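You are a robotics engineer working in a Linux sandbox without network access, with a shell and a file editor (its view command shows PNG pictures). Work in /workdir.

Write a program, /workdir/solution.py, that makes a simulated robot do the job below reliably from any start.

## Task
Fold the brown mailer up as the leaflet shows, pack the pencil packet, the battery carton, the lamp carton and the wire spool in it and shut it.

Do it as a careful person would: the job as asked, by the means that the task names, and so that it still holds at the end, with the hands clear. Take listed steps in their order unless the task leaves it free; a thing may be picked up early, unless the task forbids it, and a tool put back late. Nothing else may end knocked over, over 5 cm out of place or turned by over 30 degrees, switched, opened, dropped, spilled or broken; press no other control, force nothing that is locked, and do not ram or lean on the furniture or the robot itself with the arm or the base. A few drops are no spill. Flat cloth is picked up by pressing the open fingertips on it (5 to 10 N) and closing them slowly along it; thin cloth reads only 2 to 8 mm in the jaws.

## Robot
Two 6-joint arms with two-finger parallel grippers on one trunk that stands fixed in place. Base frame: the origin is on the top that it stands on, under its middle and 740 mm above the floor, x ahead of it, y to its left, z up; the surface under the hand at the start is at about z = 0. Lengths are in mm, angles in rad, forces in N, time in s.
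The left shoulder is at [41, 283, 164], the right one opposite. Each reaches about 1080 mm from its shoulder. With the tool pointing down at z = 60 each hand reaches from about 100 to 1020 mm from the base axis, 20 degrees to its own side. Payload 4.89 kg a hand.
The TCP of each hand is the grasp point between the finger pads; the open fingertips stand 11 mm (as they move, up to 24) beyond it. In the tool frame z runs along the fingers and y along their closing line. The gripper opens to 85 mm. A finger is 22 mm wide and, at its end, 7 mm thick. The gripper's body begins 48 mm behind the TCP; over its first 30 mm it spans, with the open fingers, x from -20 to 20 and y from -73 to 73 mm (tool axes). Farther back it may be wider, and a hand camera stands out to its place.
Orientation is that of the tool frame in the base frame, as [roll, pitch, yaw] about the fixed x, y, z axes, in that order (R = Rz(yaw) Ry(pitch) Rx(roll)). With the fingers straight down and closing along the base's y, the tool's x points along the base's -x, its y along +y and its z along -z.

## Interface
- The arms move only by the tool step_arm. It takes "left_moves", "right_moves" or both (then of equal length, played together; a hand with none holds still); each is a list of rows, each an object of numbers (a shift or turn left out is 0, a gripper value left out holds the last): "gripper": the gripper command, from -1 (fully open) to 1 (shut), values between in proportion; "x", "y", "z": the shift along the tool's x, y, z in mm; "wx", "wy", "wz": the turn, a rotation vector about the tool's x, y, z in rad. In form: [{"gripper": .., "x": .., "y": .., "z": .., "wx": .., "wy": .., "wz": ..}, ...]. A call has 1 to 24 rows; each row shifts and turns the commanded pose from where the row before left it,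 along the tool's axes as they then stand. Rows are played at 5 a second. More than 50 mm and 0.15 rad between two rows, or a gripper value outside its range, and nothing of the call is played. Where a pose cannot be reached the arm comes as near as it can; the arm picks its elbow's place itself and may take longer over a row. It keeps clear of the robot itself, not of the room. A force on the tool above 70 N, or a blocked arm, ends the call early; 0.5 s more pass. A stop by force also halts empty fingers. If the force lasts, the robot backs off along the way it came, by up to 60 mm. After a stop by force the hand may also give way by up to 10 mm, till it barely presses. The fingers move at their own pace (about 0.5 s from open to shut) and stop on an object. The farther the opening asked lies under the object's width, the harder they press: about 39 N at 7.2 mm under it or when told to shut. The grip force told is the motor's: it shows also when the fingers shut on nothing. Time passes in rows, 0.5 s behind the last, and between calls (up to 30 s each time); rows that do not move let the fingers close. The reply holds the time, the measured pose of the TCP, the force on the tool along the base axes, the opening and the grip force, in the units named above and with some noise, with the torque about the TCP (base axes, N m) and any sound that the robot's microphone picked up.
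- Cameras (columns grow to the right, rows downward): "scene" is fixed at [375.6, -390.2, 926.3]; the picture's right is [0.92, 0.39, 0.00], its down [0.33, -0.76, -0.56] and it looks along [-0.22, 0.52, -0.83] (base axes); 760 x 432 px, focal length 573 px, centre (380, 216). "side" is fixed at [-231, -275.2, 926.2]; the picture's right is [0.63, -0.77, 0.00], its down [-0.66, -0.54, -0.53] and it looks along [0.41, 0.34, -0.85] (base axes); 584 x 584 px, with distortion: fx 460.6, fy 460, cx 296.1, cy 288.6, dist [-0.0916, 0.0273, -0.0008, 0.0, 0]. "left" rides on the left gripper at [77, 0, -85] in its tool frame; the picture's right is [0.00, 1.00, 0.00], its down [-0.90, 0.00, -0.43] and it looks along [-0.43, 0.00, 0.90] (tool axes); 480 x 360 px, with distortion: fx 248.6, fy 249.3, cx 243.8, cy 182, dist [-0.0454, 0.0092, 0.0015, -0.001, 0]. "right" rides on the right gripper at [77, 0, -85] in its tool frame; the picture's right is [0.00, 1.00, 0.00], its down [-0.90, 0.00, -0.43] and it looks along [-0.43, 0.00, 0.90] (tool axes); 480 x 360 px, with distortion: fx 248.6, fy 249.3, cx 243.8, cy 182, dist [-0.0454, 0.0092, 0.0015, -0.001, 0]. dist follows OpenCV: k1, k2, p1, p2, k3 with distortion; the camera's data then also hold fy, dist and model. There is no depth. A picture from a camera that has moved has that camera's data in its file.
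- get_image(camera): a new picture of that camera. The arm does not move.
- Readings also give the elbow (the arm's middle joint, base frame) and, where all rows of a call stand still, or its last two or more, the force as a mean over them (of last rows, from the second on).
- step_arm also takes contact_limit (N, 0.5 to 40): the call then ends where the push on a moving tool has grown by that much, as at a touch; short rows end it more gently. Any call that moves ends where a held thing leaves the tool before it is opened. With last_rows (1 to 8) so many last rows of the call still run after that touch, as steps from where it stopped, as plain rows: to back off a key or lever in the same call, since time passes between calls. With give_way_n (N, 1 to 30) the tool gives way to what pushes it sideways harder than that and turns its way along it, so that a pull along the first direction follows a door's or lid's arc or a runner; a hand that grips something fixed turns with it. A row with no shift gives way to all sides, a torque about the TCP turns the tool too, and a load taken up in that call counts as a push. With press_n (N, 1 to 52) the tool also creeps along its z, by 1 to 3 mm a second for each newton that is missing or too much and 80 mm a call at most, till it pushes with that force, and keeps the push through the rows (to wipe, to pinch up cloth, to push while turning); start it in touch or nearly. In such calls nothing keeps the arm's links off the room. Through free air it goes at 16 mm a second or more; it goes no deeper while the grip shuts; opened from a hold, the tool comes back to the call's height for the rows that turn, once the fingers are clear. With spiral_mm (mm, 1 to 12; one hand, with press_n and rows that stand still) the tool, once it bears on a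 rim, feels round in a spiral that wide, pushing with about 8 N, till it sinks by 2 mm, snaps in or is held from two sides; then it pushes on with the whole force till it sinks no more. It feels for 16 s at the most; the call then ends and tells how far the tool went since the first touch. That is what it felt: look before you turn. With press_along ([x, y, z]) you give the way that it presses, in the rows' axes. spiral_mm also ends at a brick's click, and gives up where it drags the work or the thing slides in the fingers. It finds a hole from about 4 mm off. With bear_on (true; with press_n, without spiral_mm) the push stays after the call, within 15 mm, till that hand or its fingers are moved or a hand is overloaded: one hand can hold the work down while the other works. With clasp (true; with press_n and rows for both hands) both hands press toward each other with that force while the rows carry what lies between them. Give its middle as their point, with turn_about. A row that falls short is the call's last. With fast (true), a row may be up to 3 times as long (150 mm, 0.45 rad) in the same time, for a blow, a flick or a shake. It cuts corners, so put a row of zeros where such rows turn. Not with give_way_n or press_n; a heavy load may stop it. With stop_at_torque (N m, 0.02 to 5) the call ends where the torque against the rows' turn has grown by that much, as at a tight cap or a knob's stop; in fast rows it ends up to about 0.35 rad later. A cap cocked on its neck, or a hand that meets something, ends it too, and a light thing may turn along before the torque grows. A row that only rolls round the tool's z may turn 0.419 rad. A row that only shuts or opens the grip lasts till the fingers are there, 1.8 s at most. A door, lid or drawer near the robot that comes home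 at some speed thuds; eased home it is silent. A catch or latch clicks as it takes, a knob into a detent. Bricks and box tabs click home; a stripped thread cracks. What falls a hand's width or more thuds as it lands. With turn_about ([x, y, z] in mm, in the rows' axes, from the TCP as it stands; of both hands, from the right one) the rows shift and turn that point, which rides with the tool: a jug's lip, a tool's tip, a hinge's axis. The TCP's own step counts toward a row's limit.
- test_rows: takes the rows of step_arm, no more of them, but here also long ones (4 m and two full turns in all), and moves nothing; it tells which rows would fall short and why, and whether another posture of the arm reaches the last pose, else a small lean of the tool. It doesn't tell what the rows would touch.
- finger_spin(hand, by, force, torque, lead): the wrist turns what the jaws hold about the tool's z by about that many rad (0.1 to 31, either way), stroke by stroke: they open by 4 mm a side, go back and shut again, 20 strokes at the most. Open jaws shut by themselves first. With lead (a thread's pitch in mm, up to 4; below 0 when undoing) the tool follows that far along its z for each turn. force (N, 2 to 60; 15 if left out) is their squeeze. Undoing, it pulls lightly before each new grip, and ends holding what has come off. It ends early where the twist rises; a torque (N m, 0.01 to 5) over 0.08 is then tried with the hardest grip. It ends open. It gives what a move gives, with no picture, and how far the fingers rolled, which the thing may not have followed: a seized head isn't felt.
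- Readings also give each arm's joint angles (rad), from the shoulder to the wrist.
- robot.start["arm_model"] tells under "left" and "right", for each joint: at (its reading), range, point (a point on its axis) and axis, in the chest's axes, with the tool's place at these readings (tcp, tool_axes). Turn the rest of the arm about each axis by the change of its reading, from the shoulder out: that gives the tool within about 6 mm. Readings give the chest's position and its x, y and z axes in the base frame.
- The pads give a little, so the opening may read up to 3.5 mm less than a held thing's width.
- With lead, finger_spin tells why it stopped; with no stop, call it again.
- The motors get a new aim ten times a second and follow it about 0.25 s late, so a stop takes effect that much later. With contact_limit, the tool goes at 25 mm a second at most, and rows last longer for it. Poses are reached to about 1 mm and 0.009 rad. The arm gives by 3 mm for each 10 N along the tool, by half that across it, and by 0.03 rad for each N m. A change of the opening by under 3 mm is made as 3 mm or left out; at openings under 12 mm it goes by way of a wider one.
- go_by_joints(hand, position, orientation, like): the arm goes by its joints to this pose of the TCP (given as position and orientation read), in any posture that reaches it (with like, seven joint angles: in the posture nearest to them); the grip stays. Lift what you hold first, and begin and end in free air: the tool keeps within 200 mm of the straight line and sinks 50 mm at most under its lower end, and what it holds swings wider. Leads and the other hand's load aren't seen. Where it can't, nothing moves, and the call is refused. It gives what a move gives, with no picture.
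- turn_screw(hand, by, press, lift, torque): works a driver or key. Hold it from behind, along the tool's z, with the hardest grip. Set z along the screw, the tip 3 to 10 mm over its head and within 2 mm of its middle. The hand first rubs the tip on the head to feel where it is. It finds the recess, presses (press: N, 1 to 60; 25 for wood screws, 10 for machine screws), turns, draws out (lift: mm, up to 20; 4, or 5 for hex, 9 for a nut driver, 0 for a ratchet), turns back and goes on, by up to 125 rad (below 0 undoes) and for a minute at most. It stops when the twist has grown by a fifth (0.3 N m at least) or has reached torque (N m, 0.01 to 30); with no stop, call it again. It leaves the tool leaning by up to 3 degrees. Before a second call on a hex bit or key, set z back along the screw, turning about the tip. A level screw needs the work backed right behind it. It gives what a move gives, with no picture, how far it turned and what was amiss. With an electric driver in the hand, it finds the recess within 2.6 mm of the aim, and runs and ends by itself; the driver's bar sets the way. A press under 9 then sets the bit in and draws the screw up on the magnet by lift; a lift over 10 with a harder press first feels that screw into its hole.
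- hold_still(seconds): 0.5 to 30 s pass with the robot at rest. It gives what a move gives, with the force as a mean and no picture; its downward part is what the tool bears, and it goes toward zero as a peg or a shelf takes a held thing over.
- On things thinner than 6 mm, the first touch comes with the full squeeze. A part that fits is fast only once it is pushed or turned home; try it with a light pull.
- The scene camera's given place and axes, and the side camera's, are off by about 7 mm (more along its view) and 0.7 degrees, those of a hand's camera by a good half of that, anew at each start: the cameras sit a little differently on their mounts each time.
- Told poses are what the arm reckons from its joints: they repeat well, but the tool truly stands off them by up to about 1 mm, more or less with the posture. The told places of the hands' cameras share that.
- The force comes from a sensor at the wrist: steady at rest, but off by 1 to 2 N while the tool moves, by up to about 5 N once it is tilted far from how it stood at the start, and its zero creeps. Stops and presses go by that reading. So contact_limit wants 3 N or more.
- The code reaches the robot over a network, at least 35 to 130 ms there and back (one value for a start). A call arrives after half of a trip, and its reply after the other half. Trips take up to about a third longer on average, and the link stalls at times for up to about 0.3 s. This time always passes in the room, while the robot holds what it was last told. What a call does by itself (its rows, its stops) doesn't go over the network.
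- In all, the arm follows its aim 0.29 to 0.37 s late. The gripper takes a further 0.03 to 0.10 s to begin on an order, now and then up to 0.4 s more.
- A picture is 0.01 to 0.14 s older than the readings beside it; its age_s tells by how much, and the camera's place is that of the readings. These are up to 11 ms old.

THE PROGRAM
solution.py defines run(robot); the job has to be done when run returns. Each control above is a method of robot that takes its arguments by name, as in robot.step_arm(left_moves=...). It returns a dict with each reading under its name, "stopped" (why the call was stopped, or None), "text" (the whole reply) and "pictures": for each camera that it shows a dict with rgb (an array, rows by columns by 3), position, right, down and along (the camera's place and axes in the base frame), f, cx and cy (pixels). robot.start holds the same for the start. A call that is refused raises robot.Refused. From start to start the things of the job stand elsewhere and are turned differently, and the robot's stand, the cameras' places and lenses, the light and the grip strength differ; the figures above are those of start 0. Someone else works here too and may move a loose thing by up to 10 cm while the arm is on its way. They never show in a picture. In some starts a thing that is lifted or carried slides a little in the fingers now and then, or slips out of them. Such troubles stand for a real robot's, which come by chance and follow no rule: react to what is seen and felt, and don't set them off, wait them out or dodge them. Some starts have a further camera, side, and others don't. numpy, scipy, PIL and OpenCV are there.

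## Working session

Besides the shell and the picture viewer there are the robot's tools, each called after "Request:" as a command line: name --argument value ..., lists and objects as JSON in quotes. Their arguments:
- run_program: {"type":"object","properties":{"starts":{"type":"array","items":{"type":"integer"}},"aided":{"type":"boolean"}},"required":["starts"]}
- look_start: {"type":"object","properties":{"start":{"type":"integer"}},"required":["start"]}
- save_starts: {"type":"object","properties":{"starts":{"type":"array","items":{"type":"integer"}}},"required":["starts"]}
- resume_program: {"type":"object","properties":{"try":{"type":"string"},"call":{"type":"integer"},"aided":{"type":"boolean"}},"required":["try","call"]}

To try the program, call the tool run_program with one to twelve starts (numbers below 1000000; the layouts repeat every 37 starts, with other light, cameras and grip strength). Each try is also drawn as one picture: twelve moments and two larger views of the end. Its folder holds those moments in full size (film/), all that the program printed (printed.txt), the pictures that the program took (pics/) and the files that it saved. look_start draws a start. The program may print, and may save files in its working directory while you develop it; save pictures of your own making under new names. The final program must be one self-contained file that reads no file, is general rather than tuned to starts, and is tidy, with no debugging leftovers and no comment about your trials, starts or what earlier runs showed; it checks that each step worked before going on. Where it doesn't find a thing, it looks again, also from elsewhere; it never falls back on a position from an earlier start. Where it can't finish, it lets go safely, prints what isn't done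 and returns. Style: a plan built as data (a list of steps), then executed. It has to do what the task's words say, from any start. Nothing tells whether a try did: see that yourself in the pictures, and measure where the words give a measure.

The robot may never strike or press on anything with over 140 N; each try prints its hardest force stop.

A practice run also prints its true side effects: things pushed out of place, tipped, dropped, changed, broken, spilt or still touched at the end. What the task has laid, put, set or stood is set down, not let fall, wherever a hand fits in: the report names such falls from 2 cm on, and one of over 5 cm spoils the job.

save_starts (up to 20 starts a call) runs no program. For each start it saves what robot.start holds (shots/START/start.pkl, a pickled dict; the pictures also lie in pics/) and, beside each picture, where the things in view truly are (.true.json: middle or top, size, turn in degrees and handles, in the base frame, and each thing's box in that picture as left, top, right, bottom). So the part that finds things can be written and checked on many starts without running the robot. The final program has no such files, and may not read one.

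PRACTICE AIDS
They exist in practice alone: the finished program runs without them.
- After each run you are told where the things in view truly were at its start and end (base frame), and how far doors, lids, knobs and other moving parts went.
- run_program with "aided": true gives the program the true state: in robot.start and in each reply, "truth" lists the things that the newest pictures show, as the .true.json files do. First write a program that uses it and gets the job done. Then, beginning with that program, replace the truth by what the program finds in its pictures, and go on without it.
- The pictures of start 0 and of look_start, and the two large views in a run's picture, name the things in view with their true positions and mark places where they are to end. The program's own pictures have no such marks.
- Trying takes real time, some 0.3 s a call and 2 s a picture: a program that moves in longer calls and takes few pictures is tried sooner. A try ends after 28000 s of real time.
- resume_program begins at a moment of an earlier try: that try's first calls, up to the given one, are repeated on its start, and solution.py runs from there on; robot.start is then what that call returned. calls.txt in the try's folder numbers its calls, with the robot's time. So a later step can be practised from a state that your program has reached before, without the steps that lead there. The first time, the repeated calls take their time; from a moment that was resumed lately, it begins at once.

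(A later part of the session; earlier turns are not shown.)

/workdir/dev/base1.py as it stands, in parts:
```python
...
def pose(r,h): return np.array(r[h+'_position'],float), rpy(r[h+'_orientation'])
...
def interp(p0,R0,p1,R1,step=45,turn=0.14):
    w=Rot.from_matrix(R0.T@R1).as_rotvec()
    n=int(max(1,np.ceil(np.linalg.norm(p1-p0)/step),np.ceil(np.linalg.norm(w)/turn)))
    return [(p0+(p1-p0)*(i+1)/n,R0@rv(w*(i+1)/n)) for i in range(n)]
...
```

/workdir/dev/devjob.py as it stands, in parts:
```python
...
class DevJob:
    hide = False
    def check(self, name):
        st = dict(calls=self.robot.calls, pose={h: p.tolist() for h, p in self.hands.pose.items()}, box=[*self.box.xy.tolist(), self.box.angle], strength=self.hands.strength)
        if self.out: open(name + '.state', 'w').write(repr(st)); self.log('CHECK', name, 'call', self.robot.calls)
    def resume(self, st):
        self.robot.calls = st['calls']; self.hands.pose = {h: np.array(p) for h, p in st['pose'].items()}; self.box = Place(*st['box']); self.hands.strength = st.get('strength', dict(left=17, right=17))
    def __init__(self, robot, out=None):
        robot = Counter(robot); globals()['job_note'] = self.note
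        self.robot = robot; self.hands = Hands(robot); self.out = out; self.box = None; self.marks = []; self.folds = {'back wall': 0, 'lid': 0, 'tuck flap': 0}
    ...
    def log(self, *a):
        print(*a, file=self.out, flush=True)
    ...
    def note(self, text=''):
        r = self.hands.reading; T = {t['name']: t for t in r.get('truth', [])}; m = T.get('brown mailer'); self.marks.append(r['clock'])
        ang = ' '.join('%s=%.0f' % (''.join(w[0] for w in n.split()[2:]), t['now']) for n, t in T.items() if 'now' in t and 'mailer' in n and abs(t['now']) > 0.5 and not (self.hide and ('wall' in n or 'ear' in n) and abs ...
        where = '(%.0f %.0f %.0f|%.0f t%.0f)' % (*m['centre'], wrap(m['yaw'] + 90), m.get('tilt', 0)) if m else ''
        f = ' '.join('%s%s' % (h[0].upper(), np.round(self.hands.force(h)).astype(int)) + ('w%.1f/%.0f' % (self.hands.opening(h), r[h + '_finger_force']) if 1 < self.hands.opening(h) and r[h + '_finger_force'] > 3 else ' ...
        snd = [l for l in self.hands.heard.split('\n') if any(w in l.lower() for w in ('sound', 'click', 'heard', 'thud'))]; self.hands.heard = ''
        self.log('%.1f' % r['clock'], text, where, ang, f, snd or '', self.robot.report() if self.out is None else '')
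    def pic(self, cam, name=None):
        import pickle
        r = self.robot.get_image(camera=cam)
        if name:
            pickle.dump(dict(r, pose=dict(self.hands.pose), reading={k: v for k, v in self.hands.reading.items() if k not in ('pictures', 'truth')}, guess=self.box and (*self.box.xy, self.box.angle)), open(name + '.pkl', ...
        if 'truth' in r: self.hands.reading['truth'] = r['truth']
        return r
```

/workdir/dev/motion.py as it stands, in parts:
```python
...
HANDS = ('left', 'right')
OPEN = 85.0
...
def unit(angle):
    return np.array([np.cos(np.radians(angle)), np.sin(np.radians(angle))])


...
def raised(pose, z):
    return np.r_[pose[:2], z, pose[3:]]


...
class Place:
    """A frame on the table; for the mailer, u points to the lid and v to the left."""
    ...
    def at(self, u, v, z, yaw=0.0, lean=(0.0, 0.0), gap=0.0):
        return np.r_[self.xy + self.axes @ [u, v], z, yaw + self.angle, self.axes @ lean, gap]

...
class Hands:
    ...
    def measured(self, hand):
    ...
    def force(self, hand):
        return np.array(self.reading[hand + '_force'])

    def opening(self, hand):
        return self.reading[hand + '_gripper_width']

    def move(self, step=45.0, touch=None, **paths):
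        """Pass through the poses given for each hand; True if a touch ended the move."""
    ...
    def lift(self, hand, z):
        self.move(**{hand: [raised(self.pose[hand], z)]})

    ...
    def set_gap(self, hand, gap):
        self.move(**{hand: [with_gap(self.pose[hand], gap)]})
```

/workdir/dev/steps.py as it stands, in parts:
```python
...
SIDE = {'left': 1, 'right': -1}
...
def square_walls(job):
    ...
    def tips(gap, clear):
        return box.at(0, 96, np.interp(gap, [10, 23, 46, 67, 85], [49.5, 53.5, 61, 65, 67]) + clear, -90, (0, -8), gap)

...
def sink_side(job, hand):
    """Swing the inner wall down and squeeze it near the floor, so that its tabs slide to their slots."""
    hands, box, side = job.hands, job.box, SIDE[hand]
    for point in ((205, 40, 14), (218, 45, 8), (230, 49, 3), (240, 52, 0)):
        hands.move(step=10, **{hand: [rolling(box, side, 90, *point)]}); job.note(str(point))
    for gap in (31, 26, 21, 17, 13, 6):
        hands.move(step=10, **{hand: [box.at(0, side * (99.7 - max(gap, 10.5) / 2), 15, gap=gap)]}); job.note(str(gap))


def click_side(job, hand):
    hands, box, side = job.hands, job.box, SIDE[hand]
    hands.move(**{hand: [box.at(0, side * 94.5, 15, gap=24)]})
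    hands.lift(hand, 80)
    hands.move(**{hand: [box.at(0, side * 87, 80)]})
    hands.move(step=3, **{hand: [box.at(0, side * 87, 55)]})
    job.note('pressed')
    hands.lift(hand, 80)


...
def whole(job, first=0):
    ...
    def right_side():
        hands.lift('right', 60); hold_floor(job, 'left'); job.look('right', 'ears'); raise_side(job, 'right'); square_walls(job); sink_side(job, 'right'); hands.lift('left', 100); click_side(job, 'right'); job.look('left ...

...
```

```bash
cd /workdir; dev/T 150 . 170
```

```text
== 066_start4
278.2 r[225.4 48. 60. ][0.4 0.2 -0.8] w0.0 (258 188 2|-14) rfe=81 rbe=83 rwt=1 lbe=81 fw=70 bw=64 L[1 0 -1] R[0 0 0] 
280.1 l[272.6 234.1 25. ][-1.1 0.8 0.5] w0.0 (258 188 2|-14) lfe=82 lbe=81 rfe=81 rbe=83 rwt=1 fw=70 bw=64 L[0 0 0] R[0 0 0] 
281.5 l[272.6 234.1 1. ][-0.7 0.6 1.9] w0.0 (258 188 2|-14) lfe=82 lbe=81 rfe=81 rbe=83 rwt=1 bw=64 fw=70 L[-1 0 4] R[0 0 0] 
283.0 l[272.3 234.1 -8.3][-0.5 0.7 10.7] w0.0 (258 188 2|-14) lfe=82 lbe=81 rfe=81 rbe=83 rwt=1 bw=64 fw=70 L[-8 3 33] R[0 0 0] 
284.0 l[270.6 234.6 -7.2][1.3 0.2 9.7] w0.0 (258 188 2|-14) lfe=82 lbe=81 rfe=81 rbe=83 rwt=1 bw=64 fw=70 L[-2 2 28] R[0 0 0] 
292.5 look ears off [-1. -0.] 0 (258 188 2|-14) lfe=82 lbe=81 bw=64 fw=70 l=-9 rbe=83 L[-2 2 28] R[0 0 0] 
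304.8 bite 2.0 shift 0.9 (258 188 2|-14) lfe=82 lbe=81 rwt=1 bw=64 fw=70 L[-2 1 28] R[-1 -7 6] 
307.2 rubbed (258 188 2|-14) riw=24 lfe=82 lbe=81 bw=64 rwt=14 fw=70 rfe=81 L[-2 1 28] R[-4 -12 7] 
314.5 bite 3.0 shift 0.9 (258 188 2|-14) riw=7 lfe=82 lbe=81 bw=64 fw=70 L[-1 1 28] R[-4 -6 2] 
317.1 rubbed (258 188 2|-14) riw=38 lfe=82 lbe=81 rwt=14 bw=64 fw=70 rfe=81 L[-1 2 28] R[0 -4 2] 
317.1 side lifted 0.9 (258 188 2|-14) riw=38 lfe=82 lbe=81 rwt=14 bw=64 fw=70 rfe=81 L[-1 2 28] R[0 -4 2] 
318.4 (0, 56, 47, 14, 0, 90) (258 188 2|-14) riw=38 lfe=82 lbe=81 rwt=12 bw=64 fw=70 row=7 rfe=81 L[-1 2 28] R[0 -2 1] 
319.6 (0, 60, 42, 22, 0, 90) (258 188 2|-14) riw=36 rwt=10 lfe=82 lbe=81 bw=64 fw=70 row=10 rfe=81 L[-1 2 28] R[-1 -2 1] 
320.7 (0, 64, 36, 28, 0, 90) (258 188 2|-14) riw=34 rwt=10 lfe=82 lbe=81 bw=64 fw=70 row=11 rfe=81 L[-1 2 28] R[-2 -1 0] 
321.9 (0, 68, 26, 28, 0, 90) (258 188 2|-14) riw=44 rwt=13 lfe=82 lbe=81 row=4 bw=64 fw=70 rfe=81 rbe=83 L[-1 1 28] R[-1 -3 2] 
323.3 (15, 83, 25, 28, 0, 90) (258 188 2|-14) riw=37 rwt=11 lfe=82 lbe=81 row=21 bw=64 fw=70 rfe=81 rbe=83 L[-1 2 28] R[-1 -4 0] 
324.6 (30, 98, 24, 28, 0, 90) (258 188 2|-14) riw=29 rwt=7 lfe=82 lbe=81 row=39 bw=64 fw=70 rfe=81 rbe=83 L[-1 2 28] R[-2 -2 1] 
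327.2 (42, 110, 24, 28, 0, 45) (258 188 2|-14) riw=26 rwt=5 lfe=82 lbe=81 row=53 bw=64 fw=70 rfe=81 rbe=83 L[-1 1 28] R[-2 -1 0] 
329.8 (55, 121, 24, 28, 0) (258 188 2|-14) riw=25 rwt=5 lfe=82 lbe=81 row=65 bw=64 fw=70 rfe=81 rbe=83 L[-1 2 28] R[-1 -2 1] 
331.4 (70, 138, 29, 28, 40) (258 188 2|-14) rwt=4 riw=25 lfe=82 lbe=81 row=82 rfe=86 rbe=86 bw=64 fw=70 L[-2 1 28] R[-1 -2 2] 
332.7 (82, 154, 33, 28, 42) (258 188 2|-14) rwt=7 riw=26 row=97 lfe=82 lbe=81 rfe=109 rbe=105 bw=64 fw=69 L[-2 1 28] R[-2 -2 1] 
333.9 (90, 170, 33, 27) (258 188 2|-14) rwt=13 riw=38 row=101 lbe=81 lfe=82 rbe=118 rfe=126 bw=63 fw=68 L[-2 1 28] R[-2 -3 3] 
335.1 (90, 190, 34, 20) (258 188 2|-14) rwt=32 riw=43 row=103 rbe=123 rfe=130 lbe=81 lfe=82 bw=61 fw=66 L[-2 2 28] R[-1 -2 5] 
341.0 landed (258 188 2|-14) rwt=32 riw=41 row=104 lfe=81 lbe=81 rbe=123 rfe=128 fw=62 L[1 2 10] R[-1 -1 4] 
342.9 drawn (258 188 2|-14) rwt=35 riw=41 row=103 lfe=82 lbe=81 rbe=138 rfe=148 L[0 1 10] R[-1 -2 5] 
346.1 drawn (258 188 2|-14) rwt=46 riw=41 row=93 lfe=80 lbe=81 rbe=108 rfe=108 L[0 1 7] R[-1 -2 4] 
357.6 drawn (258 188 2|-14) rwt=51 riw=39 row=90 lfe=79 lbe=80 rbe=90 rfe=90 L[1 0 6] R[-1 -2 4] 
359.4 (205, 40, 14) (258 188 2|-14) rwt=71 riw=38 row=90 lfe=79 lbe=80 rbe=90 rfe=90 L[0 0 6] R[-1 -1 4] 
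360.6 (218, 45, 8) (258 188 2|-14) rwt=90 riw=35 row=90 rbe=90 rfe=90 lfe=79 lbe=80 L[0 1 6] R[0 0 3] 
361.6 (230, 49, 3) (258 188 2|-14) rwt=99 riw=38 row=90 rbe=90 rfe=90 lfe=79 lbe=80 L[0 1 6] R[1 0 2] 
362.5 (240, 52, 0) (258 188 2|-14) rwt=99 riw=50 row=90 rbe=90 rfe=90 lfe=79 lbe=80 L[0 1 6] R[0 2 3] 
363.7 31 (258 188 2|-14) riw=57 row=90 rwt=99 rbe=90 rfe=90 lfe=79 lbe=80 L[0 0 6] R[1 1 2] 
364.6 26 (258 188 2|-14) riw=61 row=90 rwt=99 rbe=90 rfe=90 lfe=79 lbe=79 L[0 0 6] R[0 3 1]w27.6/3 
366.2 21 (258 187 2|-14) riw=68 row=89 rwt=94 rbe=90 rfe=90 lfe=77 lbe=78 L[1 0 5] R[1 3 1]w24.8/12 
370.4 17 (257 186 2|-14) riw=82 row=89 rwt=85 rbe=90 rfe=90 lbe=77 lfe=76 L[-1 1 8] R[1 -1 2]w21.6/12 
372.0 13 (257 186 2|-14) riw=91 row=89 rwt=78 rbe=90 rfe=90 lbe=77 lfe=76 L[0 1 7] R[1 3 3]w18.8/13 
373.6 6 (257 187 2|-14) riw=110 row=90 rwt=69 rbe=90 rfe=90 lbe=76 lfe=75 L[1 1 6] R[0 -2 4]w10.4/11 
JUMP 209 brown mailer [255.0, 181.0, 2.0] -104.0 [244.0, 180.0, 49.0] -103.0 {'right': array([235., 95., 80.])}
JUMP 210 brown mailer [244.0, 180.0, 49.0] -103.0 [246.0, 193.0, 50.0] -102.0 {'right': array([237., 103., 80.])}
JUMP 211 brown mailer [246.0, 193.0, 50.0] -102.0 [249.0, 197.0, 34.0] -103.0 {'right': array([237., 103., 55.])}
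380.6 pressed (249 197 34|-13 t30) riw=109 row=90 rwt=69 rfe=90 rbe=90 lfe=75 lbe=76 fw=82 low=2 bw=82 L[0 0 0] R[0 0 1]w10.4/23 
JUMP 212 brown mailer [249.0, 197.0, 34.0] -103.0 [250.0, 197.0, 58.0] -104.0 {'right': array([237., 103., 80.])}
385.5 look right off [-10. 9.] 0 (250 198 59|-14 t30) riw=110 row=90 rwt=70 rfe=90 rbe=90 lfe=64 fw=83 bw=83 lbe=76 L[0 0 -1] R[0 0 0]w9.2/22 
JUMP 215 brown mailer [250.0, 198.0, 59.0] -104.0 [250.0, 195.0, 37.0] -103.0 {'right': array([227., 106., 80.])}
TROUBLE the right fingers shut to 16 mm ["right joints allow a turn about the tool's z of: [1.745, -4.189]"]
389.6 trouble (282 188 2|-14) rfe=89 rwt=57 riw=111 row=90 rbe=89 fw=80 bw=80 lfe=64 L[0 0 -1] R[0 0 1]w15.6/22 
```

```bash
cd /workdir; for r in 051 052 053; do echo $r; grep -h -A2 "^[0-9.]* \(13\|6\) " runs/${r}*/log.txt | cut -c1-170; done
```

```text
051
052
408.9 13 (251 68 2|-18 t0) liw=90 rwt=70 low=89 riw=110 row=90 lwt=79 lfe=89 rfe=90 lbe=89 rbe=90 L[ -8 -21  10]w46.5/28 R[ 6 15  8]w9.3/45  
409.9 6 (251 68 2|-18 t0) liw=91 rwt=70 low=89 riw=110 row=90 lwt=78 lfe=89 rfe=90 lbe=89 rbe=90 L[ -8 -23  12]w45.9/28 R[ 6 17  7]w9.3/45  
418.4 pressed (250 64 2|-18 t0) rwt=72 riw=108 row=90 liw=72 rfe=90 rbe=90 lwt=44 lbe=90 low=57 lfe=90 L[-6  1 30] R[ 0  5 12]w9.3/45  
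CHECK tray call 196
053
414.5 13 (247 64 2|-18 t0) liw=104 low=90 rwt=85 riw=95 row=90 lwt=71 lfe=90 lbe=90 rfe=90 rbe=90 L[-1 -4  0]w14.4/6 R[ 1  2 13]w9.6/45  
415.5 6 (247 63 2|-18 t0) liw=108 low=90 rwt=85 riw=95 row=90 lwt=72 lfe=90 lbe=90 rfe=90 rbe=90 L[-1 -4  0]w9.3/21 R[ 0  0 13]w9.6/45  
422.7 pressed (247 63 2|-18 t0) rwt=85 riw=95 row=90 lwt=95 rfe=90 rbe=90 liw=86 low=90 lfe=90 lbe=90 L[-6  1 31] R[ 1  1 12]w9.6/45 ['heard: click, click'] 
CHECK tray call 200
```

```bash
cd /workdir; python3 - <<'E'
s=open('dev/steps.py').read()
old=s[s.index("    for gap in (31, 26, 21, 17, 13, 6):"):s.index("    hands.lift(hand, 80)\n    hands.move(**{hand: [box.at(0, side * 87, 80)]})")]
new='''    for gap in (31, 26, 21, 17, 0):
        hands.move(step=10, **{hand: [box.at(0, side * (99.7 - max(gap, 14) / 2), 15, gap=gap)]}); job.note(str(gap))
    hands.move(step=3, **{hand: [box.at(0, side * 94.5, 15), box.at(0, side * 94.5, 5)]}); job.note('dragged down')


def click_side(job, hand):
    hands, box, side = job.hands, job.box, SIDE[hand]
    hands.set_gap(hand, 44)
    job.note('opened')
'''
s=s.replace(old,new); open('dev/steps.py','w').write(s)
E
cd dev; ./mk 065_start4 ears <<'E'
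whole(job,'ears')
E
```

```text
(no output)
```

Request:
resume_program --try "065_start4" --call 148 --aided true

```text
start 4: the program ran to its end; ended at 386 s after 65 calls; force stops 0; side effects: kit box right side is still touched; kit box right inner is still touched; picture: runs/067_start4/film.png
truly, at the start (base frame, mm): brown mailer middle [49.0, 176.0, 2.0], turned -128.0 degrees; pencil packet middle [215.0, -165.0, 13.0], turned -87.0 degrees; brown mailer inside top [52.0, 174.0, 3.0], turned -128.0 degrees; battery carton middle [153.0, -153.0, 14.0], turned -95.0 degrees; lamp carton middle [90.0, -175.0, 13.0], turned -84.0 degrees; wire spool middle [25.0, -157.0, 14.0], turned -90.0 degrees; mailer leaflet middle [619.0, 70.0, 133.0], turned -91.0 degrees; orange t-shirt middle [359.0, -441.0, 39.0], its own corners (two of the hem, then the upper outer ends) [[419.0, -417.0, 5.0], [368.0, -464.0, 5.0], [251.0, -431.0, 5.0], [334.0, -402.0, 5.0]], the middle of its top edge [343.0, -419.0, 80.0], 17% lying open; calculator middle [620.0, -475.0, 10.0], turned -102.0 degrees; shirt tub middle [340.0, -455.0, 35.0], turned 0.0 degrees; grey work board middle [555.0, 155.0, 700.0], turned -90.0 degrees; tower base middle [555.0, 155.0, 708.0], turned -90.0 degrees; small generator middle [475.0, 43.0, 723.0], turned 90.0 degrees; brown mailer left lid wing middle [259.0, 151.0, 2.0], turned to 0.0 degrees (shut 90.0, open 0.0); rotor hub middle [475.0, -15.0, 701.0], turned -90.0 degrees; brown mailer tuck flap middle [257.0, 12.0, 2.0], turned to -0.0 degrees (shut 90.0, open 0.0)
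truly, at the end (base frame, mm): brown mailer middle [274.0, 189.0, 5.0], turned -103.0 degrees; pencil packet middle [215.0, -165.0, 13.0], turned -87.0 degrees; brown mailer inside top [278.0, 188.0, 6.0], turned -103.0 degrees; battery carton middle [153.0, -153.0, 14.0], turned -95.0 degrees; lamp carton middle [90.0, -175.0, 13.0], turned -84.0 degrees; wire spool middle [25.0, -157.0, 14.0], turned -90.0 degrees; brown mailer right front ear middle [217.0, 105.0, 41.0], turned to 89.4 degrees (shut 90.0, open 0.0); brown mailer right inner wall middle [255.0, 104.0, 40.0], turned to 107.9 degrees (shut 90.0, open 0.0); brown mailer right wall top middle [255.0, 95.0, 69.0], turned to 62.2 degrees (shut 90.0, open 0.0); brown mailer right outer wall middle [253.0, 93.0, 36.0], turned to 89.4 degrees (shut 90.0, open 0.0); brown mailer right back ear middle [290.0, 87.0, 37.0], turned to 89.4 degrees (shut 90.0, open 0.0); brown mailer front wall middle [213.0, 203.0, 39.0], turned to 80.7 degrees (shut 90.0, open 0.0); brown mailer back wall middle [338.0, 174.0, 32.0], turned to 80.7 degrees (shut 90.0, open 0.0); brown mailer left lid wing middle [395.0, 273.0, 115.0], turned to 0.2 degrees (shut 90.0, open 0.0); brown mailer right lid wing middle [344.0, 59.0, 115.0], turned to 0.1 degrees (shut 90.0, open 0.0); brown mailer left front ear middle [261.0, 302.0, 40.0], turned to 63.8 degrees (shut 90.0, open 0.0)
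truly, parts that move: brown mailer left lid wing turns from 90 (shut) to 0 (open) degrees: 0 at the start, 0 to 0.2 on the way, 0.2 at the end; brown mailer tuck flap turns from 90 (shut) to 0 (open) degrees: -0 at the start, -0 to -0 on the way, -0 at the end; brown mailer right outer wall turns from 90 (shut) to 0 (open) degrees: -0.1 at the start, -0.1 to 103.8 on the way, 89.4 at the end; brown mailer right wall top turns from 90 (shut) to 0 (open) degrees: 1 at the start, -0 to 98.1 on the way, 62.2 at the end; brown mailer right inner wall turns from 90 (shut) to 0 (open) degrees: -0 at the start, -0 to 111.1 on the way, 107.9 at the end; brown mailer right front ear turns from 90 (shut) to 0 (open) degrees: 80.9 at the start, 80.8 to 138.2 on the way, 89.4 at the end; brown mailer right back ear turns from 90 (shut) to 0 (open) degrees: 82.9 at the start, 82.9 to 132.5 on the way, 89.4 at the end; brown mailer right lid wing turns from 90 (shut) to 0 (open) degrees: 0.2 at the start, 0.1 to 0.2 on the way, 0.1 at the end
```

```bash
cd /workdir; sed -i 's/    hide = False/    hide = True/' dev/devjob.py; dev/T 150 . 190 | tail -n +22 | grep -v "^[0-9.]* ("
```

```text
339.4 drawn (258 188 2|-14) rwt=46 riw=42 row=93 lbe=80 lfe=79 rfe=108 rbe=110 L[1 1 8] R[-1 -2 4] 
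351.0 drawn (258 188 2|-14) rwt=51 riw=40 row=90 lbe=80 lfe=79 rfe=90 rbe=90 L[0 0 7] R[-1 -2 4] 
357.7 31 (259 189 2|-14) riw=60 row=89 rwt=98 rbe=90 rfe=90 lfe=80 lbe=81 L[1 1 6] R[0 1 3] 
359.3 26 (258 188 2|-14) riw=63 row=89 rwt=98 rbe=90 rfe=90 lfe=79 lbe=80 L[0 1 6] R[1 2 0]w26.4/5 
360.9 21 (258 186 2|-14) riw=67 row=89 rwt=95 rbe=90 rfe=90 lfe=76 lbe=77 L[1 1 6] R[0 3 1]w25.6/11 
362.6 17 (258 186 2|-14) riw=79 row=89 rwt=86 rbe=90 rfe=90 lfe=76 lbe=77 low=1 L[1 0 5] R[1 3 1]w22.4/13 
366.6 0 (258 190 2|-14) riw=111 row=90 rwt=69 rbe=90 rfe=90 lbe=75 lfe=74 L[0 1 0] R[1 0 3]w9.2/14 
369.0 dragged down (257 189 2|-14) riw=110 row=90 rwt=70 rbe=90 rfe=90 lbe=75 lfe=74 L[0 0 0] R[-1 0 18]w9.2/22 
371.7 opened (254 177 2|-14) riw=82 row=88 rbe=89 rfe=89 rwt=69 lbe=75 lfe=74 bw=84 fw=84 L[1 0 -1] R[0 0 1] 
JUMP 205 brown mailer [254.0, 177.0, 2.0] -104.0 [239.0, 171.0, 56.0] -100.0 {'right': array([235., 96., 80.])}
JUMP 206 brown mailer [239.0, 171.0, 56.0] -100.0 [246.0, 193.0, 59.0] -101.0 {'right': array([237., 103., 80.])}
JUMP 207 brown mailer [246.0, 193.0, 59.0] -101.0 [251.0, 196.0, 40.0] -103.0 {'right': array([237., 103., 55.])}
377.2 pressed (251 196 40|-13 t35) row=90 riw=109 rfe=90 rwt=69 lfe=74 rbe=90 lbe=75 fw=83 low=1 lwt=1 L[0 0 0] R[0 0 0]w10.8/22 
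JUMP 208 brown mailer [251.0, 196.0, 40.0] -103.0 [251.0, 193.0, 59.0] -104.0 {'right': array([237., 103., 80.])}
381.9 look right off [-8. 8.] 0 (252 197 68|-14 t34) riw=110 row=90 rfe=90 rwt=70 rbe=90 lfe=64 fw=83 bw=83 lbe=75 L[0 0 -1] R[0 0 -1]w9.2/22 
JUMP 211 brown mailer [252.0, 197.0, 68.0] -104.0 [250.0, 193.0, 38.0] -103.0 {'right': array([229., 105., 80.])}
TROUBLE the right fingers shut to 16 mm ["right joints allow a turn about the tool's z of: [1.745, -4.189]"]
385.9 trouble (274 189 5|-13 t3) rfe=89 riw=107 rwt=62 row=89 rbe=89 fw=81 bw=81 lfe=64 L[0 0 -1] R[0 0 0]w16.4/18 
```

```bash
cd /workdir; for r in 049 050 051 052 053; do echo $r; grep -h -B1 -A3 "^[0-9.]* \(6\|0\) \|pressed" runs/${r}*/log.txt | sed 's/  */ /g; s/ [lr][fb]e=[0-9-]*//g' | cut -c1-170 | head -12; done
```

```text
049
050
321.9 7 (261 194 2|-14 t0) riw=106 row=90 rwt=74 L[0 0 1] R[1 0 2]w9.3/14 
327.7 0 (260 194 2|-14 t0) riw=106 row=90 rwt=74 L[0 0 1] R[1 0 2]w9.3/14 
CHECK rolled call 137
328.9 open (260 193 2|-14 t0) riw=104 row=90 rwt=75 L[0 0 1] R[1 0 0] 
[]
051
052
333.9 pressed (261 196 2|-14 t0) rwt=75 riw=105 row=90 fw=83 bw=83 L[1 0 0] R[ 0 -1 7]w9.6/45 
340.3 gripped (262 193 2|-14 t0) rwt=69 riw=111 row=90 fw=83 bw=83 L[0 1 0] R[1 0 0]w9.3/45 
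345.1 moved (249 63 2|-18 t0) rwt=69 riw=111 row=90 fw=83 bw=83 l=-12 liw=1 lwt=1 L[0 1 0] R[-2 -3 17]w9.3/45 
CHECK moved call 149
--
408.9 13 (251 68 2|-18 t0) liw=90 rwt=70 low=89 riw=110 row=90 lwt=79 L[ -8 -21 10]w46.5/28 R[ 6 15 8]w9.3/45 
409.9 6 (251 68 2|-18 t0) liw=91 rwt=70 low=89 riw=110 row=90 lwt=78 L[ -8 -23 12]w45.9/28 R[ 6 17 7]w9.3/45 
418.4 pressed (250 64 2|-18 t0) rwt=72 riw=108 row=90 liw=72 lwt=44 low=57 L[-6 1 30] R[ 0 5 12]w9.3/45 
CHECK tray call 196
053
335.1 pressed (260 193 2|-14 t0) rwt=83 riw=96 row=90 fw=84 bw=84 L[1 0 0] R[-2 -2 27] ['heard: click, click'] 
342.3 gripped (260 194 2|-14 t0) rwt=85 riw=96 row=90 fw=87 bw=87 L[0 0 0] R[0 0 0]w9.6/44 
347.1 moved (246 64 2|-18 t0) rwt=85 riw=96 row=90 fw=87 bw=87 l=-12 L[0 0 1] R[-3 -2 16]w9.6/45 
CHECK moved call 151
--
414.5 13 (247 64 2|-18 t0) liw=104 low=90 rwt=85 riw=95 row=90 lwt=71 L[-1 -4 0]w14.4/6 R[ 1 2 13]w9.6/45 
415.5 6 (247 63 2|-18 t0) liw=108 low=90 rwt=85 riw=95 row=90 lwt=72 L[-1 -4 0]w9.3/21 R[ 0 0 13]w9.6/45 
422.7 pressed (247 63 2|-18 t0) rwt=85 riw=95 row=90 lwt=95 liw=86 low=90 L[-6 1 31] R[ 1 1 12]w9.6/45 ['heard: click, click'] 
CHECK tray call 200
```

```bash
cd /workdir
python3 - <<'E'
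s=open('dev/steps.py').read()
s=s.replace("return box.at(0, 96, np.interp(gap","return box.at(0, 101, np.interp(gap")
old=s[s.index("    for gap in (31, 26, 21, 17, 0):"):s.index("    hands.lift(hand, 80)\n    hands.move(**{hand: [box.at(0, side * 87, 80)]})")]
new='''    for gap, middle in ((31, 84.2), (26, 86.5), (21, 88), (17, 90), (0, 94.5)):
        hands.move(step=10, **{hand: [box.at(0, side * middle, 15, gap=gap)]}); job.note(str(gap))
    hands.move(step=3, **{hand: [box.at(0, side * 95, 15), box.at(0, side * 95, 7)]}); job.note('dragged down')


def click_side(job, hand):
    hands, box, side = job.hands, job.box, SIDE[hand]
    hands.set_gap(hand, 16)
    job.note('opened')
    hands.move(step=8, **{hand: [box.at(0, side * 66, 15, gap=OPEN)]})
    job.note('opened')
    if hand == 'right': hands.lift('left', 100)
'''
s=s.replace(old,new).replace("sink_side(job, 'right'); hands.lift('left', 100); click","sink_side(job, 'right'); click"); open('dev/steps.py','w').write(s)
E
cd dev; ./mk 065_start4 ears <<'E'
whole(job,'ears')
E
```

```text
(no output)
```

Request:
resume_program --try "065_start4" --call 148 --aided true

```text
start 4: the program ran to its end; ended at 386 s after 66 calls; force stops 0; side effects: kit box right front ear is still touched; kit box right inner is still touched; picture: runs/068_start4/film.png
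truly, at the start (base frame, mm): brown mailer middle [49.0, 176.0, 2.0], turned -128.0 degrees; pencil packet middle [215.0, -165.0, 13.0], turned -87.0 degrees; brown mailer inside top [52.0, 174.0, 3.0], turned -128.0 degrees; battery carton middle [153.0, -153.0, 14.0], turned -95.0 degrees; lamp carton middle [90.0, -175.0, 13.0], turned -84.0 degrees; wire spool middle [25.0, -157.0, 14.0], turned -90.0 degrees; mailer leaflet middle [619.0, 70.0, 133.0], turned -91.0 degrees; orange t-shirt middle [359.0, -441.0, 39.0], its own corners (two of the hem, then the upper outer ends) [[419.0, -417.0, 5.0], [368.0, -464.0, 5.0], [251.0, -431.0, 5.0], [334.0, -402.0, 5.0]], the middle of its top edge [343.0, -419.0, 80.0], 17% lying open; calculator middle [620.0, -475.0, 10.0], turned -102.0 degrees; shirt tub middle [340.0, -455.0, 35.0], turned 0.0 degrees; grey work board middle [555.0, 155.0, 700.0], turned -90.0 degrees; tower base middle [555.0, 155.0, 708.0], turned -90.0 degrees; small generator middle [475.0, 43.0, 723.0], turned 90.0 degrees; brown mailer left lid wing middle [259.0, 151.0, 2.0], turned to 0.0 degrees (shut 90.0, open 0.0); rotor hub middle [475.0, -15.0, 701.0], turned -90.0 degrees; brown mailer tuck flap middle [257.0, 12.0, 2.0], turned to -0.0 degrees (shut 90.0, open 0.0)
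truly, at the end (base frame, mm): brown mailer middle [275.0, 256.0, 2.0], turned -103.0 degrees; pencil packet middle [215.0, -165.0, 13.0], turned -87.0 degrees; brown mailer inside top [279.0, 255.0, 3.0], turned -103.0 degrees; battery carton middle [153.0, -153.0, 14.0], turned -95.0 degrees; lamp carton middle [90.0, -175.0, 13.0], turned -84.0 degrees; wire spool middle [25.0, -157.0, 14.0], turned -90.0 degrees; brown mailer right front ear middle [213.0, 169.0, 37.0], turned to 81.2 degrees (shut 90.0, open 0.0); brown mailer right inner wall middle [245.0, 125.0, 19.0], turned to 90.2 degrees (shut 90.0, open 0.0); brown mailer right back ear middle [297.0, 150.0, 39.0], turned to 83.0 degrees (shut 90.0, open 0.0); brown mailer right outer wall middle [246.0, 129.0, 2.0], turned to 0.4 degrees (shut 90.0, open 0.0); brown mailer right wall top middle [239.0, 97.0, 5.0], turned to 69.3 degrees (shut 90.0, open 0.0); brown mailer right lid wing middle [358.0, 124.0, 111.0], turned to 0.2 degrees (shut 90.0, open 0.0); brown mailer front wall middle [211.0, 271.0, 32.0], turned to 76.4 degrees (shut 90.0, open 0.0); brown mailer back wall middle [344.0, 240.0, 31.0], turned to 69.4 degrees (shut 90.0, open 0.0); brown mailer left lid wing middle [408.0, 339.0, 111.0], turned to 0.2 degrees (shut 90.0, open 0.0); brown mailer lid middle [383.0, 231.0, 110.0], turned to -9.6 degrees (shut 90.0, open 0.0)
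truly, parts that move: brown mailer left lid wing turns from 90 (shut) to 0 (open) degrees: 0 at the start, 0 to 0.2 on the way, 0.2 at the end; brown mailer tuck flap turns from 90 (shut) to 0 (open) degrees: -0 at the start, -0 to -0 on the way, -0 at the end; brown mailer right outer wall turns from 90 (shut) to 0 (open) degrees: -0.1 at the start, -0.1 to 103.9 on the way, 0.4 at the end; brown mailer right wall top turns from 90 (shut) to 0 (open) degrees: 1 at the start, -0.1 to 86.7 on the way, 69.3 at the end; brown mailer right inner wall turns from 90 (shut) to 0 (open) degrees: -0 at the start, -0 to 110.6 on the way, 90.2 at the end; brown mailer right front ear turns from 90 (shut) to 0 (open) degrees: 80.9 at the start, 80.8 to 146.6 on the way, 81.2 at the end; brown mailer right back ear turns from 90 (shut) to 0 (open) degrees: 82.9 at the start, 82.3 to 135.3 on the way, 83 at the end; brown mailer right lid wing turns from 90 (shut) to 0 (open) degrees: 0.2 at the start, 0.2 to 0.2 on the way, 0.2 at the end
```

```bash
cd /workdir; dev/T 150 . 190 | tail -n +20 | grep -v "^[0-9.]* ([0-9]*,"
```

```text
334.5 landed (259 188 2|-14) rwt=31 riw=42 row=104 lfe=82 lbe=81 rfe=128 rbe=122 L[0 1 10] R[-1 -1 5] 
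337.2 drawn (259 188 2|-14) rwt=36 riw=42 row=102 lfe=82 lbe=81 rbe=135 rfe=147 L[0 1 8] R[-1 -2 4] 
339.3 drawn (259 188 2|-14) rwt=46 riw=42 lfe=81 lbe=81 rbe=103 rfe=106 L[0 1 8] R[0 -2 4] 
350.9 drawn (259 188 2|-14) rwt=51 riw=40 lfe=80 lbe=80 L[0 2 7] R[-1 -2 4] 
361.0 31 (259 188 2|-14) riw=71 lbe=81 lfe=81 L[0 1 11] R[0 1 2] 
362.6 26 (259 188 2|-14) riw=75 lbe=81 lfe=81 L[0 1 11] R[0 2 0] 
364.2 21 (259 188 2|-14) riw=78 lbe=81 lfe=81 L[0 1 11] R[0 3 0] 
365.9 17 (259 188 2|-14) rwt=83 lbe=82 lfe=81 L[0 1 11] R[0 3 1]w21.2/10 
366.8 0 (259 188 2|-14) riw=111 rwt=69 lbe=80 lfe=80 L[0 1 11] R[0 0 3]w9.2/18 
368.4 dragged down (259 188 2|-14) riw=110 rwt=70 lbe=80 lfe=80 L[0 1 11] R[-3 -5 24]w9.2/18 
370.0 opened (259 188 2|-14) riw=106 rwt=70 lbe=80 lfe=80 L[0 1 10] R[0 4 4] 
371.5 opened (259 188 2|-14) riw=105 rwt=70 lbe=80 lfe=80 L[0 1 10] R[0 0 0] 
JUMP 207 brown mailer [263.0, 199.0, 2.0] -104.0 [273.0, 243.0, 2.0] -104.0 {'right': array([237., 103., 80.])}
378.0 pressed (274 247 2|-14) riw=80 rfe=82 rbe=82 rwt=30 lfe=80 lbe=80 fw=76 l=-9 bw=68 L[0 0 0] R[0 2 10]w3.6/18 
382.7 look right off [1. 62.] 0 (274 247 2|-14) riw=50 rwt=38 rfe=82 rbe=82 row=15 l=-9 lbe=80 lfe=80 L[1 0 -1] R[0 0 0]w3.6/18 
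TROUBLE the right fingers shut to 3 mm ["right joints allow a turn about the tool's z of: [1.745, -4.189]"]
386.3 trouble (275 256 2|-13) rfe=81 rbe=83 rwt=69 fw=76 bw=69 l=-10 L[1 0 -1] R[0 0 2]w3.2/17 
```

```bash
cd /workdir; awk '$2>350 && $2<372' runs/068_start4/calls.txt | tr '\n' ';'; cd dev; ./mk 065_start4 ears <<'E'
box=job.box=Place(259,188,-14)
for h in HANDS: hands.pose[h]=np.r_[hands.pose[h][:6], 13 if h=='left' else 26]; hands.pose[h]=hands.measured(h)
hands.pose['left'][2]-=4; hands.pressing.add('left')
def tab(t):
    T={}
    for c in ('side','scene','left','right'): T.update({x['name'][13:]:x['now'] for x in job.pic(c)['truth'] if 'now' in x})
    o,a,b=[T.get('right '+n,np.nan) for n in('outer wall','wall top','inner wall')]
    p=np.array([98.2,1.5])+62.8*unit(o)+7.5*unit(o+a)+63.5*unit(o+a+b)
    job.log(t,o,a,b,'tab',p.round(1),'fw',T.get('front wall'),'bw',T.get('back wall'),'w',hands.opening('right'),hands.reading['right_finger_force'],hands.force('right'),hands.force('left'))
tab('start')
for gap,mid in((21,88),(17,90),(13,91.5),(9,93),(6,94.5),(0,95)):
    hands.move(step=10,right=[box.at(0,-mid,15,gap=gap)]); tab(gap)
for z in (9,4):
    hands.move(step=3,right=[box.at(0,-95,z)]); tab('z%d'%z)
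hands.move(step=3,right=[box.at(0,-95,15)]); tab('z15')
for gap in(12,9,12):
    hands.set_gap('right',gap); tab(gap)
E
```

```text
190 350.9 s step_arm;191 352.7 s step_arm;192 354.5 s step_arm;193 356.3 s step_arm;194 357.3 s step_arm;195 358.3 s step_arm;196 359.9 s step_arm;197 361.0 s step_arm;198 362.6 s step_arm;199 364.2 s step_arm;200 365.9 s step_arm;201 366.8 s step_arm;202 368.4 s step_arm;203 370.0 s step_arm;204 371.5 s step_arm;
```

Request:
resume_program --try "068_start4" --call 198 --aided true

```text
start 4: the program ran to its end; ended at 385 s after 64 calls; force stops 0; side effects: kit box left front ear is still touched; kit box left back ear is still touched; kit box right inner is still touched; picture: runs/069_start4/film.png
truly, at the start (base frame, mm): brown mailer middle [49.0, 176.0, 2.0], turned -128.0 degrees; pencil packet middle [215.0, -165.0, 13.0], turned -87.0 degrees; brown mailer inside top [52.0, 174.0, 3.0], turned -128.0 degrees; battery carton middle [153.0, -153.0, 14.0], turned -95.0 degrees; lamp carton middle [90.0, -175.0, 13.0], turned -84.0 degrees; wire spool middle [25.0, -157.0, 14.0], turned -90.0 degrees; mailer leaflet middle [619.0, 70.0, 133.0], turned -91.0 degrees; orange t-shirt middle [359.0, -441.0, 39.0], its own corners (two of the hem, then the upper outer ends) [[419.0, -417.0, 5.0], [368.0, -464.0, 5.0], [251.0, -431.0, 5.0], [334.0, -402.0, 5.0]], the middle of its top edge [343.0, -419.0, 80.0], 17% lying open; calculator middle [620.0, -475.0, 10.0], turned -102.0 degrees; shirt tub middle [340.0, -455.0, 35.0], turned 0.0 degrees; grey work board middle [555.0, 155.0, 700.0], turned -90.0 degrees; tower base middle [555.0, 155.0, 708.0], turned -90.0 degrees; small generator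 middle [475.0, 43.0, 723.0], turned 90.0 degrees; brown mailer left lid wing middle [259.0, 151.0, 2.0], turned to 0.0 degrees (shut 90.0, open 0.0); rotor hub middle [475.0, -15.0, 701.0], turned -90.0 degrees; brown mailer tuck flap middle [257.0, 12.0, 2.0], turned to -0.0 degrees (shut 90.0, open 0.0)
truly, at the end (base frame, mm): brown mailer middle [259.0, 187.0, 3.0], turned -104.0 degrees; pencil packet middle [215.0, -165.0, 13.0], turned -87.0 degrees; brown mailer inside top [263.0, 186.0, 4.0], turned -104.0 degrees; battery carton middle [153.0, -153.0, 14.0], turned -95.0 degrees; lamp carton middle [90.0, -175.0, 13.0], turned -84.0 degrees; wire spool middle [25.0, -157.0, 14.0], turned -90.0 degrees; brown mailer right inner wall middle [238.0, 99.0, 38.0], turned to 107.4 degrees (shut 90.0, open 0.0); brown mailer right outer wall middle [236.0, 91.0, 35.0], turned to 89.8 degrees (shut 90.0, open 0.0); brown mailer right wall top middle [237.0, 95.0, 68.0], turned to 68.9 degrees (shut 90.0, open 0.0); brown mailer right front ear middle [206.0, 102.0, 33.0], turned to 89.6 degrees (shut 90.0, open 0.0); brown mailer left back ear middle [314.0, 276.0, 31.0], turned to 79.0 degrees (shut 90.0, open 0.0); brown mailer left front ear middle [251.0, 292.0, 31.0], turned to 78.8 degrees (shut 90.0, open 0.0); brown mailer left outer wall middle [289.0, 313.0, 2.0], turned to 1.0 degrees (shut 90.0, open 0.0); brown mailer left lid wing middle [348.0, 280.0, 122.0], turned to 0.2 degrees (shut 90.0, open 0.0); brown mailer left wall top middle [298.0, 347.0, 2.0], turned to -0.0 degrees (shut 90.0, open 0.0); brown mailer right lid wing middle [297.0, 65.0, 125.0], turned to 0.2 degrees (shut 90.0, open 0.0)
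truly, parts that move: brown mailer left lid wing turns from 90 (shut) to 0 (open) degrees: 0 at the start, 0 to 0.2 on the way, 0.2 at the end; brown mailer tuck flap turns from 90 (shut) to 0 (open) degrees: -0 at the start, -0 to -0 on the way, -0 at the end; brown mailer right outer wall turns from 90 (shut) to 0 (open) degrees: -0.1 at the start, -0.1 to 103.9 on the way, 89.8 at the end; brown mailer right wall top turns from 90 (shut) to 0 (open) degrees: 1 at the start, -0.1 to 86.8 on the way, 68.9 at the end; brown mailer right inner wall turns from 90 (shut) to 0 (open) degrees: -0 at the start, -0 to 111.2 on the way, 107.4 at the end; brown mailer right front ear turns from 90 (shut) to 0 (open) degrees: 80.9 at the start, 80.8 to 146.6 on the way, 89.6 at the end; brown mailer right back ear turns from 90 (shut) to 0 (open) degrees: 82.9 at the start, 82.9 to 135.3 on the way, 89.5 at the end; brown mailer right lid wing turns from 90 (shut) to 0 (open) degrees: 0.2 at the start, 0.2 to 0.2 on the way, 0.2 at the end
```

```bash
cd /workdir; dev/T 150 . 190
```

```text
== 069_start4
start 89.2 86.7 75.2 tab [71. 4.8] fw 91.2 bw 91.2 w 26.0 1.3 [0.4 2. 0.1] [0. 1.1 11.1]
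21 89.2 86.8 78.2 tab [74.3 3.7] fw 91.2 bw 91.2 w 23.2 3.3 [0.2 0.2 0.1] [0.3 1.4 11.1]
17 89.0 81.7 85.9 tab [77.2 3.7] fw 91.2 bw 91.2 w 20.8 9.3 [0.6 3.3 0.2] [0.3 1.1 10.7]
13 89.3 74.1 97.8 tab [82.1 3.7] fw 91.2 bw None w 16.8 9.3 [0.9 4.2 0.3] [0.4 0.9 10.7]
9 90.0 69.2 110.8 tab [91.2 3.5] fw None bw None w 9.6 1.5 [0.6 3.4 -0.2] [0.1 0.4 9.3]
6 90.0 69.0 111.0 tab [91.2 3.5] fw None bw None w 9.6 12.7 [0.6 4.3 -0.2] [0.1 0. 8.7]
0 90.0 69.0 111.0 tab [91.2 3.5] fw None bw None w 9.6 12.8 [0.4 4. -0.2] [0.1 0.1 8.9]
z9 90.0 69.1 111.0 tab [91.3 3.5] fw None bw None w 9.6 12.3 [-1.8 0.9 14.9] [-0.1 0.2 8.9]
z4 90.0 69.3 110.8 tab [91.3 3.5] fw None bw None w 9.2 21.6 [-2.9 -1.8 22.3] [0.3 0.5 8.7]
z15 90.0 68.8 111.2 tab [91.2 3.5] fw None bw None w 9.2 21.0 [0.8 2.9 -1. ] [0.2 0.7 8.5]
12 89.9 69.1 108.7 tab [88.8 3.5] fw None bw None w 12.4 0.3 [0.3 1.7 -0.3] [0.2 1. 8.4]
9 89.8 69.4 108.6 tab [89. 3.5] fw None bw None w 9.2 21.5 [0.2 0.4 0.2] [0.2 0.6 8.5]
12 89.8 68.9 107.4 tab [87.1 3.7] fw None bw None w 13.2 0.2 [0.6 1.4 -0.2] [0.2 0.4 8.2]
```

```bash
cd /workdir/dev; ./mk 065_start4 ears <<'E'
box=job.box=Place(259,188,-14)
for h in HANDS: hands.pose[h]=np.r_[hands.pose[h][:6], 13 if h=='left' else 26]; hands.pose[h]=hands.measured(h)
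hands.pose['left'][2]-=4; hands.pressing.add('left')
def tab(t):
    T={}
    for c in ('side','right'): T.update({x['name'][13:]:x['now'] for x in job.pic(c)['truth'] if 'now' in x})
    o,a,b=[T.get('right '+n,np.nan) for n in('outer wall','wall top','inner wall')]
    p=np.array([98.2,1.5])+62.8*unit(o)+7.5*unit(o+a)+63.5*unit(o+a+b)
    job.log('%.1f'%hands.reading['clock'],t,o,a,b,'tab',p.round(1),'w',hands.opening('right'),hands.reading['right_finger_force'],hands.force('right'),hands.force('left'),'click' in hands.heard)
for gap,mid in((21,88),(17,90),(13,91.5),(9,94)):
    hands.move(step=10,right=[box.at(0,-mid,15,gap=gap)])
tab('start')
for gap in (13,10,14,9,14,8,14,7,14,5,14,0):
    hands.set_gap('right',gap); tab(gap)
hands.set_gap('right',13)
hands.move(step=10,right=[box.at(20,-93.5,25,0,(-35,0),13)]); tab('lean')
for z in (20,16,13,11):
    hands.move(step=10,right=[box.at(20,-93.5,z,0,(-35,0),13)]); tab('z%d'%z)
    if hands.force('right')[2]>10: break
hands.set_gap('right',8); tab(8)
for _ in range(3):
    hands.move(step=3,right=[raised(hands.pose['right'],hands.pose['right'][2]-3)]); tab('z%d'%hands.pose['right'][2])
E
```

```text
(no output)
```

Request:
resume_program --try "068_start4" --call 198 --aided true

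```text
start 4: the program ran to its end; ended at 400 s after 70 calls; force stops 0; side effects: kit box left front ear is still touched; kit box left back ear is still touched; kit box right side is still touched; kit box right roll is still touched; kit box right inner is still touched; picture: runs/070_start4/film.png
truly, at the start (base frame, mm): brown mailer middle [49.0, 176.0, 2.0], turned -128.0 degrees; pencil packet middle [215.0, -165.0, 13.0], turned -87.0 degrees; brown mailer inside top [52.0, 174.0, 3.0], turned -128.0 degrees; battery carton middle [153.0, -153.0, 14.0], turned -95.0 degrees; lamp carton middle [90.0, -175.0, 13.0], turned -84.0 degrees; wire spool middle [25.0, -157.0, 14.0], turned -90.0 degrees; mailer leaflet middle [619.0, 70.0, 133.0], turned -91.0 degrees; orange t-shirt middle [359.0, -441.0, 39.0], its own corners (two of the hem, then the upper outer ends) [[419.0, -417.0, 5.0], [368.0, -464.0, 5.0], [251.0, -431.0, 5.0], [334.0, -402.0, 5.0]], the middle of its top edge [343.0, -419.0, 80.0], 17% lying open; calculator middle [620.0, -475.0, 10.0], turned -102.0 degrees; shirt tub middle [340.0, -455.0, 35.0], turned 0.0 degrees; grey work board middle [555.0, 155.0, 700.0], turned -90.0 degrees; tower base middle [555.0, 155.0, 708.0], turned -90.0 degrees; small generator middle [475.0, 43.0, 723.0], turned 90.0 degrees; brown mailer left lid wing middle [259.0, 151.0, 2.0], turned to 0.0 degrees (shut 90.0, open 0.0); rotor hub middle [475.0, -15.0, 701.0], turned -90.0 degrees; brown mailer tuck flap middle [257.0, 12.0, 2.0], turned to -0.0 degrees (shut 90.0, open 0.0)
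truly, at the end (base frame, mm): brown mailer middle [261.0, 187.0, 2.0], turned -103.0 degrees; brown mailer inside top [265.0, 186.0, 3.0], turned -103.0 degrees; battery carton middle [153.0, -153.0, 14.0], turned -95.0 degrees; lamp carton middle [90.0, -175.0, 13.0], turned -84.0 degrees; wire spool middle [25.0, -157.0, 14.0], turned -90.0 degrees; brown mailer right inner wall middle [241.0, 98.0, 36.0], turned to 109.0 degrees (shut 90.0, open 0.0); brown mailer right outer wall middle [240.0, 91.0, 33.0], turned to 89.9 degrees (shut 90.0, open 0.0); brown mailer right wall top middle [241.0, 94.0, 66.0], turned to 69.4 degrees (shut 90.0, open 0.0); brown mailer right front ear middle [209.0, 101.0, 31.0], turned to 89.6 degrees (shut 90.0, open 0.0); brown mailer left front ear middle [251.0, 292.0, 31.0], turned to 78.6 degrees (shut 90.0, open 0.0); brown mailer left back ear middle [314.0, 278.0, 31.0], turned to 79.4 degrees (shut 90.0, open 0.0); brown mailer left outer wall middle [289.0, 314.0, 2.0], turned to 0.8 degrees (shut 90.0, open 0.0); brown mailer left lid wing middle [349.0, 281.0, 122.0], turned to 0.2 degrees (shut 90.0, open 0.0); brown mailer left wall top middle [297.0, 348.0, 2.0], turned to -0.0 degrees (shut 90.0, open 0.0); brown mailer back wall middle [318.0, 175.0, 33.0], turned to 91.3 degrees (shut 90.0, open 0.0); brown mailer right lid wing middle [301.0, 65.0, 122.0], turned to 0.2 degrees (shut 90.0, open 0.0)
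truly, parts that move: brown mailer left lid wing turns from 90 (shut) to 0 (open) degrees: 0 at the start, 0 to 0.2 on the way, 0.2 at the end; brown mailer tuck flap turns from 90 (shut) to 0 (open) degrees: -0 at the start, -0 to -0 on the way, -0 at the end; brown mailer right inner wall turns from 90 (shut) to 0 (open) degrees: 75.2 at the start, 75.2 to 111 on the way, 109 at the end; brown mailer right outer wall turns from 90 (shut) to 0 (open) degrees: 89.2 at the start, 89 to 90 on the way, 89.9 at the end; brown mailer right wall top turns from 90 (shut) to 0 (open) degrees: 86.7 at the start, 68.7 to 86.7 on the way, 69.4 at the end; brown mailer left back ear turns from 90 (shut) to 0 (open) degrees: 81.3 at the start, 79.4 to 82.5 on the way, 79.4 at the end; brown mailer left front ear turns from 90 (shut) to 0 (open) degrees: 81.1 at the start, 78.6 to 82.2 on the way, 78.6 at the end; brown mailer left outer wall turns from 90 (shut) to 0 (open) degrees: 0.1 at the start, 0.1 to 0.8 on the way, 0.8 at the end
```

```bash
cd /workdir; dev/T 150 . 230
```

```text
== 070_start4
369.1 start 90.0 69.3 110.7 tab [91.2 3.5] w 9.6 1.9 [0.4 3.4 0.1] [0.8 0.9 9.7] False
371.0 13 89.9 68.7 109.8 tab [89.6 3.6] w 13.6 0.4 [0.2 2. 0.3] [0.5 0.8 9.6] False
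372.1 10 90.0 69.0 111.0 tab [91.2 3.5] w 9.6 0.9 [0.9 3.1 0.1] [0.6 0.5 9.4] False
373.5 14 89.9 68.7 108.8 tab [88.4 3.6] w 14.0 0.1 [0.4 1.8 0.3] [0.7 0.8 9.3] False
375.0 9 90.0 69.3 110.7 tab [91.2 3.5] w 9.6 2.6 [0.4 1.8 0.6] [0.5 0.6 9.2] False
376.4 14 89.8 68.8 108.1 tab [87.8 3.6] w 14.4 0.7 [0. 1.7 0.5] [0.5 0.7 9.1] False
378.0 8 90.0 69.2 110.8 tab [91.2 3.5] w 9.6 7.5 [-1. 1. 0.3] [0.7 0.8 9.6] False
379.3 14 89.8 68.7 108.0 tab [87.6 3.7] w 14.0 0.2 [0.3 1.6 0.3] [0.4 0.8 9.5] False
380.7 7 90.0 69.2 110.8 tab [91.2 3.5] w 9.6 5.9 [-0.5 -0.4 0.3] [0.5 0.9 9.6] False
382.0 14 89.8 68.8 108.0 tab [87.7 3.6] w 14.0 0.5 [0.2 1.6 0.5] [0.5 0.7 9.5] False
383.4 5 90.0 69.3 110.8 tab [91.3 3.5] w 9.2 15.4 [-0.2 0.7 0.2] [0.5 1. 9.1] False
384.8 14 89.8 68.8 108.3 tab [88. 3.6] w 13.6 0.6 [0.2 1.5 0.6] [0.4 0.7 9. ] False
386.1 0 90.0 69.3 110.8 tab [91.3 3.5] w 9.2 22.3 [0. 0.7 0.2] [0.3 0.9 9. ] False
389.7 lean 89.7 69.5 106.8 tab [87.1 3.6] w 13.2 0.0 [-1.6 2.2 0.8] [0.1 0.2 8.4] False
390.8 z20 89.7 69.9 105.6 tab [86.2 3.6] w 13.6 0.2 [-1.8 3. 2.2] [0.3 0.3 8.8] False
392.0 z16 89.7 70.0 105.4 tab [86.1 3.6] w 14.0 0.7 [-1.9 2.8 2.6] [0.3 0.4 8.9] False
393.2 z13 89.7 70.0 105.4 tab [86.1 3.6] w 14.0 1.1 [-0.9 3.8 7.1] [0.2 0.6 8.6] False
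394.4 z11 89.7 70.1 105.4 tab [86.2 3.6] w 14.0 1.0 [-1. 3. 10.9] [0.3 0.4 8.8] False
396.4 8 89.9 69.4 108.9 tab [89.3 3.5] w 11.2 7.5 [-3.9 -0.5 14.5] [0.3 0.5 8.9] False
397.5 z8 89.9 69.4 109.1 tab [89.5 3.5] w 10.8 8.1 [-3.2 -0.6 17.8] [0.3 0.6 8.6] False
398.7 z5 89.9 69.4 109.1 tab [89.5 3.5] w 10.8 8.1 [-3.6 -4. 26.2] [0.4 0.8 8.6] False
399.9 z2 89.9 69.4 109.0 tab [89.4 3.5] w 10.8 8.0 [-3.3 -6.6 34.4] [0.5 1. 8.7] False
```

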